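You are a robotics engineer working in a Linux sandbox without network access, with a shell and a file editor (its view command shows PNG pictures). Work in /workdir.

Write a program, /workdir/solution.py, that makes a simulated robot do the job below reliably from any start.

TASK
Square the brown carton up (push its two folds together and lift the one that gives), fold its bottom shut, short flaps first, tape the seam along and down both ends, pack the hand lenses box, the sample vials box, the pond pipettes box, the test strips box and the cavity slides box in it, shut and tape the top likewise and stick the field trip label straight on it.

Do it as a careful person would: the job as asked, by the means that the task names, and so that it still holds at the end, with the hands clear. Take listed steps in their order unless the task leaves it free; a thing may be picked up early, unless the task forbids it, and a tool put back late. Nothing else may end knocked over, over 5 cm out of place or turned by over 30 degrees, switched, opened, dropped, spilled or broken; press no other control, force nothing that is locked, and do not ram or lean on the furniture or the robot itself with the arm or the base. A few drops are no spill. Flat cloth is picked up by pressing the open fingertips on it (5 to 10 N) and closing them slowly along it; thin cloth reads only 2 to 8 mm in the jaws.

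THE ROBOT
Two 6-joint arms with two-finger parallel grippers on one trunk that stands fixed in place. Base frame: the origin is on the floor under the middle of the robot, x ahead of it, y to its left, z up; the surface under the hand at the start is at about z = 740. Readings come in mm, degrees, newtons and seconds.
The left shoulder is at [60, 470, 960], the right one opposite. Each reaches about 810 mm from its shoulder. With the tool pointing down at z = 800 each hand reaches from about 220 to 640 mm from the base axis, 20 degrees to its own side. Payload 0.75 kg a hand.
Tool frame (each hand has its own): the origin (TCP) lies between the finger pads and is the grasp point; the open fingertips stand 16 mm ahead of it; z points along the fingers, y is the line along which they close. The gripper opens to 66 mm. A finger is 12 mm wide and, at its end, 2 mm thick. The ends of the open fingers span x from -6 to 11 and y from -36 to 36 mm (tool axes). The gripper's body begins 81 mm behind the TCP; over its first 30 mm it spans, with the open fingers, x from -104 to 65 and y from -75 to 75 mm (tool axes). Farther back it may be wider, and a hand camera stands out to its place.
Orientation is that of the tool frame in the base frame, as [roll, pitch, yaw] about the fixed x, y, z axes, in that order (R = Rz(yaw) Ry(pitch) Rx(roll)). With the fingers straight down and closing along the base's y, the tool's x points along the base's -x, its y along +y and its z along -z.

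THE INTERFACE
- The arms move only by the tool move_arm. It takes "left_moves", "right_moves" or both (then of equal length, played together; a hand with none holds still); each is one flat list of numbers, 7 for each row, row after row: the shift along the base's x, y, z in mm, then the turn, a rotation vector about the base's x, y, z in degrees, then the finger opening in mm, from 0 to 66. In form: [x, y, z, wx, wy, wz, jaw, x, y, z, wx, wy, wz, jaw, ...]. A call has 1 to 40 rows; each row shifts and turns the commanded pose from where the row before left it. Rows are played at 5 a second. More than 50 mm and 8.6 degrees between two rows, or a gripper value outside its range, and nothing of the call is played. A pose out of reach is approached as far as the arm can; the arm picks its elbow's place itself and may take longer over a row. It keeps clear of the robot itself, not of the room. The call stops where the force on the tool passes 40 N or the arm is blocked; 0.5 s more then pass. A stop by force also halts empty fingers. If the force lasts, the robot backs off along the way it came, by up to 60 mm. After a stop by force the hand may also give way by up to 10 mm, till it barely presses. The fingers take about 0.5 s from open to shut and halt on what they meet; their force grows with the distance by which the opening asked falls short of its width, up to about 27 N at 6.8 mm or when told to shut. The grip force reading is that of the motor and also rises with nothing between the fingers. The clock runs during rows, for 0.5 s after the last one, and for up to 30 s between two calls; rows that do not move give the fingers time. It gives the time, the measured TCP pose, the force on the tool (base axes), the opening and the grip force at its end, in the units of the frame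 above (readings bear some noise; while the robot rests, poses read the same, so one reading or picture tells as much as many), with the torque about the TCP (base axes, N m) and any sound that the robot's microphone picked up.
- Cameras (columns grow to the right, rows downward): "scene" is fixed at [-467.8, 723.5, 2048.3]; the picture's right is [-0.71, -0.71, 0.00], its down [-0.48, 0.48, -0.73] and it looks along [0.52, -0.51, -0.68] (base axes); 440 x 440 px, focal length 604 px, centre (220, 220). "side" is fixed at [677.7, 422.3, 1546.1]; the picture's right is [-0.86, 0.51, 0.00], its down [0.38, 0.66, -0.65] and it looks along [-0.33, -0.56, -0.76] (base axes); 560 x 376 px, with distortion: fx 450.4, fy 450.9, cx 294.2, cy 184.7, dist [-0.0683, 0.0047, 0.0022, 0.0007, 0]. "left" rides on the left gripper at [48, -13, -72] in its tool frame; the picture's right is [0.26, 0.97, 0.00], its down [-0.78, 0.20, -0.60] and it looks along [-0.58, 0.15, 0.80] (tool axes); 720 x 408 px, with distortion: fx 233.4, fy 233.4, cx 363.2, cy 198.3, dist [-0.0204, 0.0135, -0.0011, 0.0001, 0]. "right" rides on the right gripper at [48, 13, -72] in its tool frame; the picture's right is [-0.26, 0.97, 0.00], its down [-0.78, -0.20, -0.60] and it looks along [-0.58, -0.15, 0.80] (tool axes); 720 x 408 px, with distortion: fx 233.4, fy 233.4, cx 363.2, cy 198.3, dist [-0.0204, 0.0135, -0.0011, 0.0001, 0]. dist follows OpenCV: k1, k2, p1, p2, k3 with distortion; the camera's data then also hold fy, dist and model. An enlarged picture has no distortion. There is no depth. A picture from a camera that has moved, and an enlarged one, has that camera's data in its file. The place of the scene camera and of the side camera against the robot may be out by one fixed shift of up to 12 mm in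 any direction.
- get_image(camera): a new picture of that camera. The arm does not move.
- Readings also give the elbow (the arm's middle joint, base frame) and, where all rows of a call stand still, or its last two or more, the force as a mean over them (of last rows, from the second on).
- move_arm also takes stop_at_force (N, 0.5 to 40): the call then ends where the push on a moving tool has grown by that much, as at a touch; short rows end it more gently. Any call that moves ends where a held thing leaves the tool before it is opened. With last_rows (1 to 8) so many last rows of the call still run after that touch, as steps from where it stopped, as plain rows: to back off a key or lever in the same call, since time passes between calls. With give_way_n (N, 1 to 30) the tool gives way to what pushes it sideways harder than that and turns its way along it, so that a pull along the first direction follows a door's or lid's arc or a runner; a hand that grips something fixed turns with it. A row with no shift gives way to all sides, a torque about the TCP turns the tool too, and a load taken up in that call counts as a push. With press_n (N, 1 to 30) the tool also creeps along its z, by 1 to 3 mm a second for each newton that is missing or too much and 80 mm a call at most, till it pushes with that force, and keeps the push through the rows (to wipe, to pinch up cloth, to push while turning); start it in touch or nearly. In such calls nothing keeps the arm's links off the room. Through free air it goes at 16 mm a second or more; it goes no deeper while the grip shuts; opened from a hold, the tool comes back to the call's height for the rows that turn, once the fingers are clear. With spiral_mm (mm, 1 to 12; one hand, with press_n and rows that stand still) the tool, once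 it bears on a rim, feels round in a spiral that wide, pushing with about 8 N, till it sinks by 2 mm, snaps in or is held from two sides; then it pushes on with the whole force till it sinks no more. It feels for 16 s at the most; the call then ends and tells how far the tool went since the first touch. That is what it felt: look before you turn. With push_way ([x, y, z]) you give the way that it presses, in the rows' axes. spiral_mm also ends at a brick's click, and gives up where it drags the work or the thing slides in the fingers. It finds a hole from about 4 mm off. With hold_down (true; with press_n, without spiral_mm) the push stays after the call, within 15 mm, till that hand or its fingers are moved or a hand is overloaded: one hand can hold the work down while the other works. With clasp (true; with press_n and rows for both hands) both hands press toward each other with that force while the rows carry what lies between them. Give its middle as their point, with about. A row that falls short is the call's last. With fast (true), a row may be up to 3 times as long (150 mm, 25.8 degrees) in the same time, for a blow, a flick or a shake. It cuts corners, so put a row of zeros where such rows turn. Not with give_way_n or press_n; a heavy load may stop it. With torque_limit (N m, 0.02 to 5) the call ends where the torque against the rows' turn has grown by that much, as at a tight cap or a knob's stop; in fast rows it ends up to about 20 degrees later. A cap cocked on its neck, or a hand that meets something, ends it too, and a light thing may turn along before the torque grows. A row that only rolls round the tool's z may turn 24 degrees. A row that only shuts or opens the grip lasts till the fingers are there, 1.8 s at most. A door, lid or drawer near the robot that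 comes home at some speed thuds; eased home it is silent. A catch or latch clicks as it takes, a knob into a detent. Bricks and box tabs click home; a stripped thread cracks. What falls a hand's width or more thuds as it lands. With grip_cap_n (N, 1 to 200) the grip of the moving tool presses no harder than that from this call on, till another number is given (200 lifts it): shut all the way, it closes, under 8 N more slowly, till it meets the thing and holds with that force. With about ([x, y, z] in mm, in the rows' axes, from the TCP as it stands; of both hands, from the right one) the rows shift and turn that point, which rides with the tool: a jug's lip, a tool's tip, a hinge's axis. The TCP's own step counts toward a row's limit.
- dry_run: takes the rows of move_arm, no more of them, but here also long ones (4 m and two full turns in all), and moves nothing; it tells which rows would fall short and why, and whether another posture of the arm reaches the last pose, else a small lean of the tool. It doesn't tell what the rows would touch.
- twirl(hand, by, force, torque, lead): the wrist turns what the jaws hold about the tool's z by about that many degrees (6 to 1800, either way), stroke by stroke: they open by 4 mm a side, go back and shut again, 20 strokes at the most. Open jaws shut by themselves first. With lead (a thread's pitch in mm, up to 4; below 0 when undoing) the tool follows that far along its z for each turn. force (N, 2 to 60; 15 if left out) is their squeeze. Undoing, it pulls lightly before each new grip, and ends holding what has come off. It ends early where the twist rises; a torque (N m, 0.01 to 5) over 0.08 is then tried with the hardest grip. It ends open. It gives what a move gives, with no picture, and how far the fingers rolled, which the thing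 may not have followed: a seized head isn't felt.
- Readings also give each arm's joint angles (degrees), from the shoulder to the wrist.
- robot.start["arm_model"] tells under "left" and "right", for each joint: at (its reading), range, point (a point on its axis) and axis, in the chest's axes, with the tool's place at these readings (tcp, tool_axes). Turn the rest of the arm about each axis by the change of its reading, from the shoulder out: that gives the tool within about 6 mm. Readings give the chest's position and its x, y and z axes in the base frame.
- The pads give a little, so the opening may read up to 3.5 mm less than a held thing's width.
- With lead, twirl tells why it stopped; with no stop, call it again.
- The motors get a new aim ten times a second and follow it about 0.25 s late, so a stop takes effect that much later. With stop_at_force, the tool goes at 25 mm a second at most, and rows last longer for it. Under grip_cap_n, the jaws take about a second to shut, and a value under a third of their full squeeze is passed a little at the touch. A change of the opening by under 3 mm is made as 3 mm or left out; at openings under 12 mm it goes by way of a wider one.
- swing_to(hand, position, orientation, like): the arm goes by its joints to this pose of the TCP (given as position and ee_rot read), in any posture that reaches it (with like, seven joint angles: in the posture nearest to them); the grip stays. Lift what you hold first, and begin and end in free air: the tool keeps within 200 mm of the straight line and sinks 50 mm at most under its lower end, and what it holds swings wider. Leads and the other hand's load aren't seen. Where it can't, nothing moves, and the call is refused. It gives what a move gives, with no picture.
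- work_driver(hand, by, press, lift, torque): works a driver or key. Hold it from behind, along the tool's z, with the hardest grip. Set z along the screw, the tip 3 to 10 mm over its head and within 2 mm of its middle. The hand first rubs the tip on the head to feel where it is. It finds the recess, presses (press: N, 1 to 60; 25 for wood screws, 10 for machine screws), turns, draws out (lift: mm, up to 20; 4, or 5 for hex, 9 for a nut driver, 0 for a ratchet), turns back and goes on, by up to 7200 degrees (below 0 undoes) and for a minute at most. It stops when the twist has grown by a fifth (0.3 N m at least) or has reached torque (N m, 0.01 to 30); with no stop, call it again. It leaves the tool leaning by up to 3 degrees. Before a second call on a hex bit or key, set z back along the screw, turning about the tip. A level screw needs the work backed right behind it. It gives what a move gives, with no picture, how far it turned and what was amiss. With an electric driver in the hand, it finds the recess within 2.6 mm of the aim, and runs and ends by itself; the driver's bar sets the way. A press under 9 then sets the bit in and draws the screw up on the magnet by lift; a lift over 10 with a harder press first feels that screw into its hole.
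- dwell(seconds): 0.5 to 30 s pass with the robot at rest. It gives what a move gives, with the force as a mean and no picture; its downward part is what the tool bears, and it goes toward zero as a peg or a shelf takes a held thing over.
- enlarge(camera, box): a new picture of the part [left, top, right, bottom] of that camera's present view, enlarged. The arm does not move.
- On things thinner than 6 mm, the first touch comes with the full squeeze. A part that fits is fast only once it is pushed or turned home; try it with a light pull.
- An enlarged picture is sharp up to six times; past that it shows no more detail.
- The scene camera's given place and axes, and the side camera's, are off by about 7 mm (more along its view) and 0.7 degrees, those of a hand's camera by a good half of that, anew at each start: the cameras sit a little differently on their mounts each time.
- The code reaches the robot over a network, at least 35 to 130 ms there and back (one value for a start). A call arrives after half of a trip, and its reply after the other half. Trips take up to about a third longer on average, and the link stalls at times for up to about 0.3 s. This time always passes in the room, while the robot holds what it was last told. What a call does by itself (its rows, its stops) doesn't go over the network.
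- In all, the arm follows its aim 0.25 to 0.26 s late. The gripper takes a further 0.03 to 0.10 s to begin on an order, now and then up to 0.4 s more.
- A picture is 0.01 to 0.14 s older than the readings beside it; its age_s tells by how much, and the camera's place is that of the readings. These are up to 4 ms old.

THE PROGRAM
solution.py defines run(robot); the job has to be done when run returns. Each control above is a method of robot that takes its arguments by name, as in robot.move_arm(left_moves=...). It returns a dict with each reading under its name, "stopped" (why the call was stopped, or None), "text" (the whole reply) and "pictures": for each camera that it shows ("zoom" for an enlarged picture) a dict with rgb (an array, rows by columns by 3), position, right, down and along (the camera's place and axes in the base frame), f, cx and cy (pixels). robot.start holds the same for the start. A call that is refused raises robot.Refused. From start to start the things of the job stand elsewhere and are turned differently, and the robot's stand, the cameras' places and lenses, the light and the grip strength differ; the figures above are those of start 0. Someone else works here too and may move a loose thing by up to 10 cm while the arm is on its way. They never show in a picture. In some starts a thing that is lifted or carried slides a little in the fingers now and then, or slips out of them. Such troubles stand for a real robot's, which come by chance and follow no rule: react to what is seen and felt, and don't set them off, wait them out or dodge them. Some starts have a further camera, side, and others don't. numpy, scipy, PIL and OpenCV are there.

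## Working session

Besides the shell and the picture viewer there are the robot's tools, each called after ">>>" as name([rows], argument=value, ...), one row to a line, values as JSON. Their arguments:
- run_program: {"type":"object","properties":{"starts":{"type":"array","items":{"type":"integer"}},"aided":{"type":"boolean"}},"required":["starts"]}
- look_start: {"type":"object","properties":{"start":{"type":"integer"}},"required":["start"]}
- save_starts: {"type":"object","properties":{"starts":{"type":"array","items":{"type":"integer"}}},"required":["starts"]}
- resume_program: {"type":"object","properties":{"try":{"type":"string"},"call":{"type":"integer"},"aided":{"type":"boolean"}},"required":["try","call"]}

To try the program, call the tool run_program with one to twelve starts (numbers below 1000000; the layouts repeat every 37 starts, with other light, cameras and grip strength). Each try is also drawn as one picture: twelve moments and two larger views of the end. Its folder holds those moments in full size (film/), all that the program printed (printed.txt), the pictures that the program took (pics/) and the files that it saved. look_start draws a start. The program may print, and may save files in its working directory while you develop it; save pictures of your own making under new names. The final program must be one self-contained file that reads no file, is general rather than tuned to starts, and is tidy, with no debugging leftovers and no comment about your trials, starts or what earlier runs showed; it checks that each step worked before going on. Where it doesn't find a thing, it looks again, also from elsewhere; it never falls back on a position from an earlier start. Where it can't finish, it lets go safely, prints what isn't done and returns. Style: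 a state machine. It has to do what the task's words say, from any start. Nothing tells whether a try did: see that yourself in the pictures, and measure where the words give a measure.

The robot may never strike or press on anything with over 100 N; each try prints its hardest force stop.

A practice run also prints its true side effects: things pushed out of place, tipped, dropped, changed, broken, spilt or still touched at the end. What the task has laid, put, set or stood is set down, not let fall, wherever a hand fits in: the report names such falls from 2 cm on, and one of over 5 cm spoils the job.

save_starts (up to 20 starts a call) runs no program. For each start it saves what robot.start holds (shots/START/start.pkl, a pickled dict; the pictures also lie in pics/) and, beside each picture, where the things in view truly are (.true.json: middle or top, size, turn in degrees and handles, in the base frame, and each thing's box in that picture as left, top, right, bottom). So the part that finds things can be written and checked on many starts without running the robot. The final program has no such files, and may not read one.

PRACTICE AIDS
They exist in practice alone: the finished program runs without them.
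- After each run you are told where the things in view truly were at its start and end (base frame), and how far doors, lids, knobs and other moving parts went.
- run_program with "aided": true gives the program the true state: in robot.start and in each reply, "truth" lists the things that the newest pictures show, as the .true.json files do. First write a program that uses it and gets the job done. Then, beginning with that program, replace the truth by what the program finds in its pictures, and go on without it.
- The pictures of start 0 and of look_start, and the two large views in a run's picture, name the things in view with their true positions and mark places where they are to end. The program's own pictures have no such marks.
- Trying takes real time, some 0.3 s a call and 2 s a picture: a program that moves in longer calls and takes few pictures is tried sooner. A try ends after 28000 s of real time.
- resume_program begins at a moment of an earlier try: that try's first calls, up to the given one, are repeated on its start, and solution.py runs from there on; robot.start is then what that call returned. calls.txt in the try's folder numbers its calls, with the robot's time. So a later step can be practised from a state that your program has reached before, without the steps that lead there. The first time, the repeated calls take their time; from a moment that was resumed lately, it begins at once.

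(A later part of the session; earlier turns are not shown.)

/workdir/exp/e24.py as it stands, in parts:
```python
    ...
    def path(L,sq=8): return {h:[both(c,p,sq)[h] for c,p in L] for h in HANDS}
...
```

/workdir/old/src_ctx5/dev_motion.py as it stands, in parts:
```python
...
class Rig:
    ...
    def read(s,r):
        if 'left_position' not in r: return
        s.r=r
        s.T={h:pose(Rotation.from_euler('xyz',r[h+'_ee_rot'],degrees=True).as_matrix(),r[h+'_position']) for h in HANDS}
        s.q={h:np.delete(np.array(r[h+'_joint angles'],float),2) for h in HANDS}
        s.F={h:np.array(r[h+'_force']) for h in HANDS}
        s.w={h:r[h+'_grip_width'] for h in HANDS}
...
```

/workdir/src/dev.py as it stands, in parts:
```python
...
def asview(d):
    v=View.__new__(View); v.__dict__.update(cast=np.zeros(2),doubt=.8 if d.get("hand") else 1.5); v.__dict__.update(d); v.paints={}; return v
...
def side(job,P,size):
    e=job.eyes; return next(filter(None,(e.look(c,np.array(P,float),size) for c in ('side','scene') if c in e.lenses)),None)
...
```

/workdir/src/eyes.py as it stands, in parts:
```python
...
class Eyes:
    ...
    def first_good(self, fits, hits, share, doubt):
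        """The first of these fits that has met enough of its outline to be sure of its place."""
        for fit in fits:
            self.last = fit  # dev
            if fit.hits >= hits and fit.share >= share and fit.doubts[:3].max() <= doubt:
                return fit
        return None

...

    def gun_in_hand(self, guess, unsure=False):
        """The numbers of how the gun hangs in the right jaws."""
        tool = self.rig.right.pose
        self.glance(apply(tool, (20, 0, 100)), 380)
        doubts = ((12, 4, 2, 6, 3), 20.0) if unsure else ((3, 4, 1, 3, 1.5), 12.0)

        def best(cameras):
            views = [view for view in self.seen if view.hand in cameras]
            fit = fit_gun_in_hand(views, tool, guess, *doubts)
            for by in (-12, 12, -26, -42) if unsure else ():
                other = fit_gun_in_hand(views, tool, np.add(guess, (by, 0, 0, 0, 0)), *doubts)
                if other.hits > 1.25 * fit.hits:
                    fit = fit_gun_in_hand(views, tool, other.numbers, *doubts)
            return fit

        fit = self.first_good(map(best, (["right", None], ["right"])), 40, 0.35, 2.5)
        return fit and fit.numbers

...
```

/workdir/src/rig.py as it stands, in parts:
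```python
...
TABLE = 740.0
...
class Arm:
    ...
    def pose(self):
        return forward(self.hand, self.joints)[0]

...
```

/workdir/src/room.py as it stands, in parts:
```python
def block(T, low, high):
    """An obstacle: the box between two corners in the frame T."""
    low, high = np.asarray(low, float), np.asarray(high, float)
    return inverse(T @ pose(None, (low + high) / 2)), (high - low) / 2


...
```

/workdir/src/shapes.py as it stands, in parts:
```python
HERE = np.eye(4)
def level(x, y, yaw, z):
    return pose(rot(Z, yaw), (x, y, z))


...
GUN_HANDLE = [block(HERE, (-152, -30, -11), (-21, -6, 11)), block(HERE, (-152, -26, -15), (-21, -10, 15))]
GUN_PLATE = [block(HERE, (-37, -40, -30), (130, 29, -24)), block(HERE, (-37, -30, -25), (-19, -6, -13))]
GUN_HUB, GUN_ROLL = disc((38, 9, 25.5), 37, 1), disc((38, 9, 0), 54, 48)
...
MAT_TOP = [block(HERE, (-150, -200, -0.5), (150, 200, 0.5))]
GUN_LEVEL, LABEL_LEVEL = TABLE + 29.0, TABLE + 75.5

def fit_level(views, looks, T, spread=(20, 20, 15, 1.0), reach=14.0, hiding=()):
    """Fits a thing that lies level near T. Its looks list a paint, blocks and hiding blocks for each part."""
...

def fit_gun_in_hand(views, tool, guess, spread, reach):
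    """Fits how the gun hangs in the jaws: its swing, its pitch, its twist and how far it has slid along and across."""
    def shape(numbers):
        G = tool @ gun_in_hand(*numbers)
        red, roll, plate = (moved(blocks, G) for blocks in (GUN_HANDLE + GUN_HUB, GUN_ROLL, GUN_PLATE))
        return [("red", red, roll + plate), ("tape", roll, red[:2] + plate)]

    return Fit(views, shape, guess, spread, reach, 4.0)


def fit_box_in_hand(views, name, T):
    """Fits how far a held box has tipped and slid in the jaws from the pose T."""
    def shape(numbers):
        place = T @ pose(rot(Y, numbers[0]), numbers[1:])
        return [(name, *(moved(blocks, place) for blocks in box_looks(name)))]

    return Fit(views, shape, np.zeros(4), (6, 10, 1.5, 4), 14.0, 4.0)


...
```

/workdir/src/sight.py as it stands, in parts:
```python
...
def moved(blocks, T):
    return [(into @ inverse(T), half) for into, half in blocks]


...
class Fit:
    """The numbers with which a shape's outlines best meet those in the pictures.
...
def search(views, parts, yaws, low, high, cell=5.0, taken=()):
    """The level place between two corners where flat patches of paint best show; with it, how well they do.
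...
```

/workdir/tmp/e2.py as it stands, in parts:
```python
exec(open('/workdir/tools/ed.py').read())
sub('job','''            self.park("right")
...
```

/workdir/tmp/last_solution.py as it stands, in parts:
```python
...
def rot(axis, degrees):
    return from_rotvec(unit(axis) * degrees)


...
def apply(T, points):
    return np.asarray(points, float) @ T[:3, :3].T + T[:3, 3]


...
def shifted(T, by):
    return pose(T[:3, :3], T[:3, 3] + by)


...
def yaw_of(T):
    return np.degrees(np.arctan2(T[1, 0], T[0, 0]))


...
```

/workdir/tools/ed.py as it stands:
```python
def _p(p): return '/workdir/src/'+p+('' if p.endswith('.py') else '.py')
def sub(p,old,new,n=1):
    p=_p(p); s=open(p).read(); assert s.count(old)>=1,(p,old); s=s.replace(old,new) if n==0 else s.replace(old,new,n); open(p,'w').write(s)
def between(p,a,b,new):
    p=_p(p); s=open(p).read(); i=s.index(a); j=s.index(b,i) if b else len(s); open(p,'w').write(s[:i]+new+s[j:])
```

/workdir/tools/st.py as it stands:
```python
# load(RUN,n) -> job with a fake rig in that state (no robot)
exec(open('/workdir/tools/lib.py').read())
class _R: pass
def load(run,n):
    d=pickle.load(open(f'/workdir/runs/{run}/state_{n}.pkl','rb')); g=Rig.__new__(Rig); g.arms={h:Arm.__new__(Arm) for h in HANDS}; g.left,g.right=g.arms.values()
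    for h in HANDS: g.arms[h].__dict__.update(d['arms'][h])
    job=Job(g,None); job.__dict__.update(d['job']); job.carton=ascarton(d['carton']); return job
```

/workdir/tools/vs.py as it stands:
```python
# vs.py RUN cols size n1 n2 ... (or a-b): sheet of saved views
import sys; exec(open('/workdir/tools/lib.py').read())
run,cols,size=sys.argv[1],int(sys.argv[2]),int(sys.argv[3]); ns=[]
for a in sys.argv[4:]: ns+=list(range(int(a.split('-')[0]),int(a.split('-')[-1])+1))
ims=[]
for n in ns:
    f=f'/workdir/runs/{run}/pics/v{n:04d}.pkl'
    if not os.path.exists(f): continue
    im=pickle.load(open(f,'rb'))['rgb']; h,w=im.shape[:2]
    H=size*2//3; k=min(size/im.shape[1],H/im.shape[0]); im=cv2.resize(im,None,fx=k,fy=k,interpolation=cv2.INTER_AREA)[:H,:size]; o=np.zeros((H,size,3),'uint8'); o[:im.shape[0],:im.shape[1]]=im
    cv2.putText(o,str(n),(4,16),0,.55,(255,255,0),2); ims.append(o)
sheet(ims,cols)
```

```bash
cd /workdir && python3 tools/vs.py 123_start6 4 400 341-353 && cp tmp/a.png tmp/b.png; ls runs/119_start6/pics | grep "^v03" | tr '\n' ' ' | cut -c1-300; cat src/sight.py | sed -n 1,198p
```

```text
v0305.pkl v0306.pkl v0309.pkl v0310.pkl v0311.pkl v0312.pkl v0315.pkl v0316.pkl v0317.pkl v0318.pkl v0319.pkl v0320.pkl v0321.pkl v0322.pkl v0323.pkl v0324.pkl v0325.pkl v0326.pkl v0327.pkl v0328.pkl v0329.pkl v0331.pkl v0332.pkl v0333.pkl v0335.pkl v0336.pkl v0337.pkl v0339.pkl v0340.pkl v0341.pkl 


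# Hue and its leeway (degrees), and the least saturation in plain light and in glare, in the plane of
# log(red / green) and log(green / blue).
PAINTS = {"card": (58, 34, 0.21, 0.21), "tape": (66, 16, 0.72, 0.72), "red": (3, 24, 0.3, 0.22), "mat": (-132, 40, 0.13, 0.13),
          "hand lenses": (150, 30, 0.27, 0.25), "sample vials": (85, 13, 0.27, 0.2), "pond pipettes": (50, 22, 0.33, 0.17),
          "test strips": (-62, 32, 0.25, 0.14), "cavity slides": (-126, 28, 0.3, 0.17)}
TABLE_TINT = vec(-0.06, 0.08)
EDGES = np.array([s for s in itertools.product((-1, 0, 1), repeat=3) if s.count(0) == 1], float)


def ramp(values, low, high):
    return np.clip((values - low) / (high - low), 0, 1).astype(np.float32)


def tint_of(rgb):
    return -np.diff(np.log(rgb + np.float32(8)), axis=-1)


def colour_cast(views):
    """A camera's cast, from how it shows the bare table."""
    spots = np.array([(x, y, TABLE) for x in range(290, 700, 15) for y in range(-660, 420, 15)])
    seen = np.vstack([sample(view.rgb, pixels[view.sees(pixels)]) for view in views for pixels in [view.project(spots)]])
    tints = tint_of(seen[(seen.min(1) > 105) & (seen.max(1) < 245)]) - TABLE_TINT
    tints = tints[np.linalg.norm(tints, axis=1) < 0.25]
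    return np.median(tints, axis=0) if len(tints) > 50 else np.zeros(2)


def paint(view, name):
    """How much each pixel has the colour of this name, from 0 to 1."""
    if name not in view.paints:
        smooth = cv2.GaussianBlur(view.rgb.astype(np.float32), (0, 0), 0.7)
        a, b = np.moveaxis(tint_of(smooth) - view.cast, -1, 0)
        strength, light = np.hypot(a, b), smooth.max(-1)
        if name == "robot":
            found = ramp(strength, 0.22, 0.14) * ramp(light, 125, 95) * (1 - paint(view, "mat") * ramp(light, 50, 70))
        elif name == "white":
            found = ramp(smooth.min(-1), 115, 175)
        elif name == "stripe":
            found = ramp(smooth.min(-1), 90, 130) * ramp(b - a, 0.1, 0.04) * ramp(strength, 0.2, 0.12)
        elif name == "dark":
            found = ramp(light, 150, 110) * ramp(strength, 0.4, 0.3)
        elif name == "dim":
            found = ramp(np.log(smooth[..., :2].mean(-1) + 1), np.log(245), np.log(70))
        else:
            hue, leeway, plain, glaring = PAINTS[name]
            least = plain + (glaring - plain) * ramp(light, 205, 240)
            off = np.abs(wrap(np.degrees(np.arctan2(b, a)) - hue))
            found = ramp(off, leeway * 1.25, leeway * 0.75) * ramp(strength, least * 0.7, least * 1.4)
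        view.paints[name] = found
    return view.paints[name]


def moved(blocks, T):
    return [(into @ inverse(T), half) for into, half in blocks]


def first_hit(eye, points, blocks):
    """How far along each ray from the eye through a point it meets a block: 1 at the point, infinite if never."""
    if not len(blocks):
        return np.full(len(points), np.inf)
    into, half = map(np.array, zip(*blocks))
    start = (into[:, :3, :3] @ eye + into[:, :3, 3])[..., None]
    way = into[:, :3, :3] @ (points - eye).T + 1e-9
    a, b = (-half[..., None] - start) / way, (half[..., None] - start) / way
    enter, leave = np.minimum(a, b).max(1), np.maximum(a, b).min(1)
    return np.where((enter < leave) & (enter > 0), enter, np.inf).min(0)


def outline(view, own, hiding, spacing):
    """Points on the outline that blocks have in a view: their block, their place in it and in the room, and the way out."""
    into, half = map(np.array, zip(*own))
    eye = into[:, :3, :3] @ view.eye + into[:, :3, 3]
    part, edge = np.nonzero((EDGES * eye[:, None] > half[:, None]).sum(2) == 1)
    along = 1 - np.abs(EDGES[edge])
    counts = np.round(2 * (half[part] * along).sum(1) / spacing).astype(int)
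    shares = np.concatenate([(np.arange(n) + 0.5) / max(n, 1) * 2 - 1 for n in counts] + [[]])
    part, edge, along = (np.repeat(a, counts, axis=0) for a in (part, edge, along))
    local = (EDGES[edge] + along * shares[:, None]) * half[part]
    out = np.cross(along, local - eye[part])
    out *= (np.sign((out * local).sum(1)) / np.linalg.norm(out, axis=1))[:, None]
    points = np.einsum("nji,nj->ni", into[part, :3, :3], local - into[part, :3, 3])
    out = np.einsum("nji,nj->ni", into[part, :3, :3], out)
    keep = view.sees(view.project(points), 4) & (first_hit(view.eye, points - out, hiding) > 0.995)
    for beyond in (1.0, 5.0):
        keep &= np.isinf(first_hit(view.eye, points + beyond * out, own))
    return part[keep], local[keep], points[keep], out[keep]


def find_edges(view, name, points, out, reach):
    """How far out from each point the paint ends, whether it does, and whether the robot is in the way."""
    grain = np.median(np.linalg.norm(points - view.eye, axis=1)) / view.f
    step = max(reach / 24, 0.5 * grain, 0.25)
    wide = int(np.ceil(max(3.5, 2.5 * grain) / step))
    steps = (np.arange(-wide - int(reach / step), wide + int(reach / step)) + 0.5) * step
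    pixels = view.project(points[:, None] + steps[:, None] * out[:, None])

    def means(values):
        sums = np.pad(np.cumsum(values, axis=1), ((0, 0), (1, 0)))
        runs = (sums[:, wide:] - sums[:, :-wide]) / wide
        return runs[:, :-wide], runs[:, wide:]

    inside, outside = means(sample(paint(view, name), pixels))
    blind = ~view.sees(pixels) | (name not in ("white", "dim") and sample(paint(view, "robot"), pixels) > 0.5)
    covered = np.maximum(*means(blind)) > 0.45
    offsets = steps[wide - 1:len(steps) - wide] + step / 2
    drop = (inside - outside) * ~covered
    rows, best = np.arange(len(points)), (drop * (1 - 0.4 * (offsets / reach) ** 2)).argmax(1)
    found = (drop[rows, best] > 0.2 + 0.25 * inside[rows, best]) & (best > 0) & (best < len(offsets) - 1)
    return offsets[best], found, ~found & covered[:, len(offsets) // 2], grain


class Fit:
    """The numbers with which a shape's outlines best meet those in the pictures.

    shape(numbers) lists the parts, each as the name of a paint, its blocks and the blocks that may hide them.
    """

    def __init__(self, views, shape, guess, spread, reach=20.0, spacing=7.0):
        self.views, self.shape, self.spacing = views, shape, spacing
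        self.guess, self.spread = np.array(guess, float), np.array(spread, float)
        self.numbers = self.guess.copy()
        while reach > 4:
            self.improve(reach)
            reach *= 0.62
        self.improve(4.0)
        self.improve(3.5)

    def improve(self, reach):
        size, parts = len(self.numbers), self.shape(self.numbers)
        nudged = [self.shape(self.numbers + d) for d in np.eye(size) * 0.05]
        rows, misses, noise, looked = [np.zeros((0, size + 2 * len(self.views)))], [[]], [[]], 0
        for k, (name, own, hiding) in enumerate(parts):
            frames = np.linalg.inv([[into for into, _ in other[k][1]] for other in nudged])
            for j, view in enumerate(self.views):
                part, local, points, out = outline(view, own, hiding, self.spacing)
                if len(points) < 3:
                    continue
                offsets, found, covered, grain = find_edges(view, name, points, out, reach)
                after = np.einsum("knij,nj->kni", frames[..., :3, :3][:, part], local) + frames[..., :3, 3][:, part]
                row = np.zeros((len(points), rows[0].shape[1]))
                row[:, :size] = ((after - points) * out).sum(2).T / 0.05
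                row[:, size + 2 * j:size + 2 * j + 2] = out @ view.place[:3, :2] * view.doubt
                rows.append(row[found])
                misses.append(offsets[found])
                noise.append(np.full(found.sum(), np.hypot(1.5, 1.5 * grain)))
                looked += np.sum(~covered)
        J, misses, noise = np.vstack(rows), np.concatenate(misses), np.concatenate(noise)
        prior = np.concatenate([self.spread, np.ones(2 * len(self.views))]) ** -2.0
        pull = np.pad(self.guess - self.numbers, (0, 2 * len(self.views))) * prior
        change = np.zeros(len(prior))
        for scale in np.geomspace(reach, max(reach / 6, 1.0), 5):
            weights = 1 / (1 + ((misses - J @ change) / scale) ** 2) ** 2 / noise ** 2
            normal = J.T @ (J * weights[:, None]) + np.diag(prior)
            change = np.linalg.solve(normal, J.T @ (misses * weights) + pull)
        self.numbers = self.numbers + change[:size]
        self.doubts = np.sqrt(np.diag(np.linalg.inv(normal)))[:size]
        self.hits = int(np.sum(np.abs(misses - J @ change) < 2.2))
        self.share, self.score = self.hits / max(looked, 1), 3 * self.hits - 2 * looked


def cover(views, name, points, hiding=()):
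    """How much of this paint the views show at each point, and how many of them see the point."""
    total, weight = np.zeros(len(points)), np.zeros(len(points))
    for view in views:
        pixels = view.project(points)
        seen = view.sees(pixels) & (first_hit(view.eye, points, hiding) > 0.999)
        sight = seen * ramp(view.f / np.linalg.norm(points - view.eye, axis=1), 0.15, 0.6)
        if name != "dark":
            sight = sight * (1 - sample(paint(view, "robot"), pixels))
        total, weight = total + sight * sample(paint(view, name), pixels), weight + sight
    return total / np.maximum(weight, 1e-6), weight


def search(views, parts, yaws, low, high, cell=5.0, taken=()):
    """The level place between two corners where flat patches of paint best show; with it, how well they do.

    Each part is a paint, a height, the blocks that have the paint, and how much it counts.
    """
    xs, ys = (np.arange(a, b, cell) for a, b in zip(low, high))
    floor = np.stack(np.meshgrid(xs, ys, indexing="ij"), -1).reshape(-1, 2)
    radius = max(np.linalg.norm(into[:2, 3]) + np.linalg.norm(half[:2]) for part in parts for into, half in part[2]) + 15
    near = np.arange(-int(radius / cell), int(radius / cell) + 1) * cell
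    patch = np.stack(np.meshgrid(near, near, [0.0], indexing="ij"), -1).reshape(-1, 3)
    scores = np.zeros((len(yaws), len(xs), len(ys)))
    for name, height, blocks, counts in parts:
        points = np.column_stack([floor, np.full(len(floor), height)])
        share, weight = cover(views, name, points)
        shown = share * weight / (weight + 0.3)
        for z in (height, TABLE + 5) if taken else ():
            shown *= distances(points + (z - height) * Z, taken).min(0) > 3
        for score, yaw in zip(scores, yaws):
            away = distances(patch @ rot(Z, yaw), blocks).min(0).reshape(len(near), -1)
            inside, ring = away <= 0, (away > 3) & (away < 15)
            kernel = inside / inside.sum() - 0.5 * ring / ring.sum()
            score += counts * cv2.filter2D(shown.reshape(len(xs), -1), -1, kernel, borderType=cv2.BORDER_CONSTANT)
    k, i, j = np.unravel_index(scores.argmax(), scores.shape)
    return vec(xs[i], ys[j], yaws[k]), scores.max()
```

View /workdir/tmp/b.png

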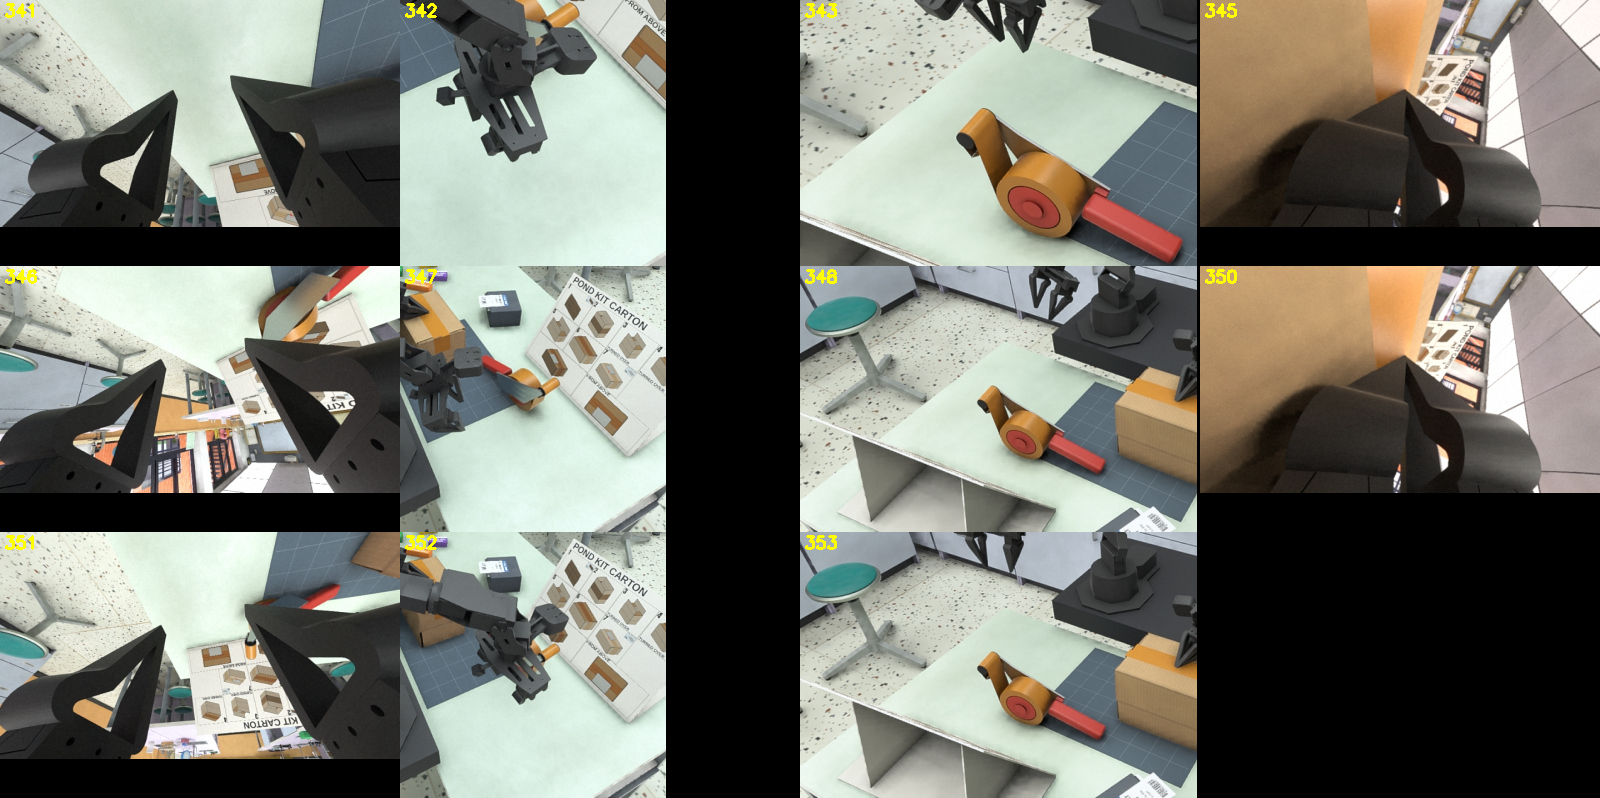

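```bash
cd /workdir && cat > tmp/e3.py <<'E'
exec(open('/workdir/tools/ed.py').read())
between('shapes','def fit_gun_in_hand','def fit_box_in_hand','''def gun_parts(G):
    """The looks of the gun at G from any side."""
    red, roll, plate = (moved(blocks, G) for blocks in (GUN_HANDLE + GUN_HUB, GUN_ROLL, GUN_PLATE))
    return [("red", red, roll + plate), ("tape", roll, red[:2] + plate)]


def fit_gun_in_hand(views, tool, guess, spread, reach):
    """Fits how the gun hangs in the jaws: its swing, its pitch, its twist and how far it has slid along and across."""
    return Fit(views, lambda numbers: gun_parts(tool @ gun_in_hand(*numbers)), guess, spread, reach, 4.0)


def fit_fallen_gun(views, low, high, hiding):
    """Finds the handle, and fits the gun to it in each of the ways that it can come to rest."""
    handle = [block(HERE, (-66, -13, -1), (66, 13, 1))]
    (x, y, yaw), _ = search(views, [("red", TABLE + 32, handle, 1.0)], np.arange(0, 180, 5), low, high, cell=6.0)
    fits = []
    for (roll, pitch, height), turn in itertools.product(GUN_RESTS, (0, 180)):
        rest = pose(rot(Y, -pitch) @ rot(X, roll), height * Z)
        rest = shifted(rest, -apply(rest, (-86, -18, 0)) * (1, 1, 0))
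        fits.append(fit_level(views, gun_parts(rest), level(x, y, yaw + turn, TABLE), (20, 20, 15, 2.0), 26.0, hiding))
        fits[-1].pose = fits[-1].pose @ rest
    DEV["fallen"] = fits  # dev
    return max(fits, key=lambda fit: fit.score)


''')
sub('shapes','GUN_LEVEL, LABEL_LEVEL =','GUN_RESTS = (0, 0, 29), (180, 4, 26), (-90, 19.5, 50), (90, 6.5, 47)\nGUN_LEVEL, LABEL_LEVEL =')
sub('eyes','''    def gun_in_hand(self''','''    def fallen_gun(self, hiding):
        fit = self.first_good([fit_fallen_gun(self.seen, (200, -850), (700, -200), hiding)], 60, 0.45, 2.0)
        return fit and fit.pose

    def gun_in_hand(self''')
E
python3 tmp/e3.py; cat tools/lib.py | head -30; cat > tmp/s4.py <<'E'
exec(open('/workdir/tools/st.py').read())
import time
def views(run,ns): return [asview(pickle.load(open(f'runs/{run}/pics/v{n:04d}.pkl','rb'))) for n in ns if os.path.exists(f'runs/{run}/pics/v{n:04d}.pkl')]
for run,ns in [('123_start6',range(340,344)),('123_start6',range(345,349)),('123_start6',[346,347]),('123_start6',[351,352]),('123_start6',[346,347,351,352]),('119_start6',range(305,313)),('119_start6',range(315,345)),('123_start6',range(219,223)),('123_start6',[220,221])]:
    V=views(run,ns); t=time.time(); f=fit_fallen_gun(V,(200,-850),(700,-200),[])
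    print(run,ns,len(V),f.pose[:3,3],yaw_of(f.pose),f.pose[:3,2],f.hits,round(f.share,2),f.doubts,[g.score for g in DEV['fallen']],round(time.time()-t,1))
E
python3 tmp/s4.py
```

```text
import os,glob
_c=os.getcwd(); os.chdir('/tmp')
for _f in ['head','kin','rig','view','room','model','moves','sight','shapes','eyes','worker','job','dev']: exec(compile(open(f'/workdir/src/{_f}.py').read(),f'/workdir/src/{_f}.py','exec'))
os.chdir(_c)
def views(run): return [asview(pickle.load(open(f,'rb'))) for f in sorted(glob.glob(f'/workdir/runs/{run}/pics/v*.pkl'))]
def survey(run,n=36):
    d=pickle.load(open(f'/workdir/runs/{run}/state_{n}.pkl','rb')); V=[v for v in views(run) if v.n<=n and v.hand]
    for v in V: v.correct(d['arms'][v.hand]['offsets'],d['arms'][v.hand]['mount'])
    for h in HANDS:
        c=colour_cast([v for v in V if v.hand==h])
        for v in V:
            if v.hand==h: v.cast=c
    return V,d
COL={'card':(170,120,60),'tape':(255,200,120),'red':(255,0,0),'mat':(60,120,160),'hand lenses':(0,220,0),'sample vials':(255,255,0),'pond pipettes':(255,110,0),'test strips':(190,0,255),'cavity slides':(0,0,255),'robot':(0,0,0),'white':(255,255,255)}
def classes(v):
    im=np.full(v.rgb.shape,150.)
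    for k in ('card','mat','white','robot','pond pipettes','tape','red','hand lenses','sample vials','test strips','cavity slides'):
        a=paint(v,k)[...,None]; im=im*(1-a)+a*COL[k]
    return im.astype('uint8')
def overlay(v,parts,reach=4,spacing=7,crop=True,size=400):
    k=2; im=cv2.resize(v.rgb,None,fx=k,fy=k,interpolation=cv2.INTER_CUBIC); allp=[]
    for name,own,hid in parts:
        _,_,P,out=outline(v,own,hid,spacing)
        if len(P)<3: continue
        off,found,cov,g=find_edges(v,name,P,out,reach); px=(v.project(P)+.5)*k-.5; allp.append(px)
        for p,o,f,c in zip(px,off,found,cov): cv2.circle(im,(int(round(p[0])),int(round(p[1]))),2,(0,255,255) if f and abs(o)<2.2 else (255,255,0) if f else (90,90,255) if c else (255,0,255),-1)
    if not allp: return None
    if crop:
        a=np.vstack(allp); c=(a.min(0)+a.max(0))/2; r=int(np.ptp(a,axis=0).max()/2+30)
        im=cv2.resize(cv2.getRectSubPix(im,(2*r,2*r),tuple(map(float,c))),(size,size),interpolation=cv2.INTER_AREA)
123_start6 range(340, 344) 4 [ 479.7 -265.   766. ] 85.74630231279758 [ 0.   0.1 -1. ] 39 0.49 [2.4 2.6 1.3 2. ] [np.int64(-107), np.int64(-453), np.int64(-43), np.int64(-383), np.int64(-46), np.int64(-46), np.int64(-156), np.int64(-324)] 0.8
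123_start6 range(345, 349) 4 [ 481.9 -419.4  790. ] -81.99303119936921 [1.  0.1 0. ] 282 0.48 [1.2 1.3 0.3 1.1] [np.int64(-1129), np.int64(-1316), np.int64(-648), np.int64(-646), np.int64(-1080), np.int64(-324), np.int64(-723), np.int64(-903)] 0.9
123_start6 [346, 347] 2 [ 483.4 -421.7  790. ] -80.56559017446075 [1.  0.2 0. ] 134 0.6 [2.1 2.  0.8 1.8] [np.int64(-213), np.int64(-672), np.int64(-159), np.int64(-240), np.int64(-152), np.int64(-42), np.int64(-141), np.int64(-693)] 0.5
123_start6 [351, 352] 2 [ 480.1 -417.3  790. ] -81.23314655876766 [1.  0.2 0. ] 79 0.75 [2.  3.6 1.  1.9] [np.int64(-267), np.int64(-105), np.int64(-165), np.int64(-85), np.int64(-369), np.int64(27), np.int64(-139), np.int64(-113)] 0.5
123_start6 [346, 347, 351, 352] 4 [ 420.3 -241.7  787. ] 129.3470279685545 [0.8 0.6 0. ] 106 0.34 [1.9 2.6 1.9 1.9] [np.int64(-567), np.int64(-804), np.int64(-417), np.int64(-368), np.int64(-466), np.int64(-418), np.int64(-300), np.int64(-783)] 0.8
119_start6 range(305, 313) 6 [ 546.  -440.5  766. ] -79.5981836128986 [ 0.  -0.1 -1. ] 477 0.74 [0.7 0.9 0.3 0.8] [np.int64(-1694), np.int64(-771), np.int64(-735), np.int64(139), np.int64(-1462), np.int64(-773), np.int64(-1146), np.int64(-561)] 1.2
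119_start6 range(315, 345) 26 [ 545.3 -441.6  766. ] -79.91862541161528 [ 0.  -0.1 -1. ] 266 0.37 [1.  1.1 0.3 1.1] [np.int64(-2200), np.int64(-1761), np.int64(-865), np.int64(-626), np.int64(-1628), np.int64(-1427), np.int64(-1216), np.int64(-1642)] 3.8
123_start6 range(219, 223) 4 [ 231.5 -596.3  766. ] 173.09549207340828 [-0.1  0.  -1. ] 113 0.5 [1.4 0.7 0.5 1.3] [np.int64(-211), np.int64(-306), np.int64(-117), np.int64(-444), np.int64(-349), np.int64(-825), np.int64(-400), np.int64(-729)] 0.9
123_start6 [220, 221] 2 [ 236.2 -595.4  766. ] 172.60104807249357 [-0.1  0.  -1. ] 85 0.77 [1.8 0.8 0.6 1.7] [np.int64(-51), np.int64(-59), np.int64(33), np.int64(-171), np.int64(-220), np.int64(-349), np.int64(-157), np.int64(-489)] 0.5
```

```bash
cd /workdir && ls && wc -l src/*.py && cat tools/mk.sh && cat tools/final.sh
```

```text
exp
old
pics
runs
shots
solution.py
src
start0
tmp
tools
   134 src/dev.py
   187 src/eyes.py
     7 src/head.py
   927 src/job.py
   188 src/kin.py
     5 src/main.py
   104 src/model.py
   209 src/moves.py
   195 src/rig.py
   119 src/room.py
   190 src/shapes.py
   198 src/sight.py
   132 src/view.py
   137 src/worker.py
  2732 total
#!/bin/bash
# build dev solution.py: mk.sh 'python args for start()'  or  mk.sh exp/X.py
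cd /workdir/src; cat head.py kin.py rig.py view.py room.py model.py moves.py sight.py shapes.py eyes.py worker.py job.py dev.py > ../solution.py; cd ..
if [ -f "$1" ]; then cat "$1" >> solution.py; else printf 'def run(robot):\n    play(*start(robot,%s))\n' "$1" >> solution.py; fi
python3 -c "import ast;ast.parse(open('solution.py').read())"; python3 -m pyflakes solution.py 2>/dev/null | grep undefined
#!/bin/bash
# clean build
cd /workdir/src; cat head.py kin.py rig.py view.py room.py model.py moves.py sight.py shapes.py eyes.py worker.py job.py main.py | grep -v '# dev$' > ../solution.py; cd ..
python3 -c "import ast;ast.parse(open('solution.py').read())"; python3 -m pyflakes solution.py; wc -l solution.py
```

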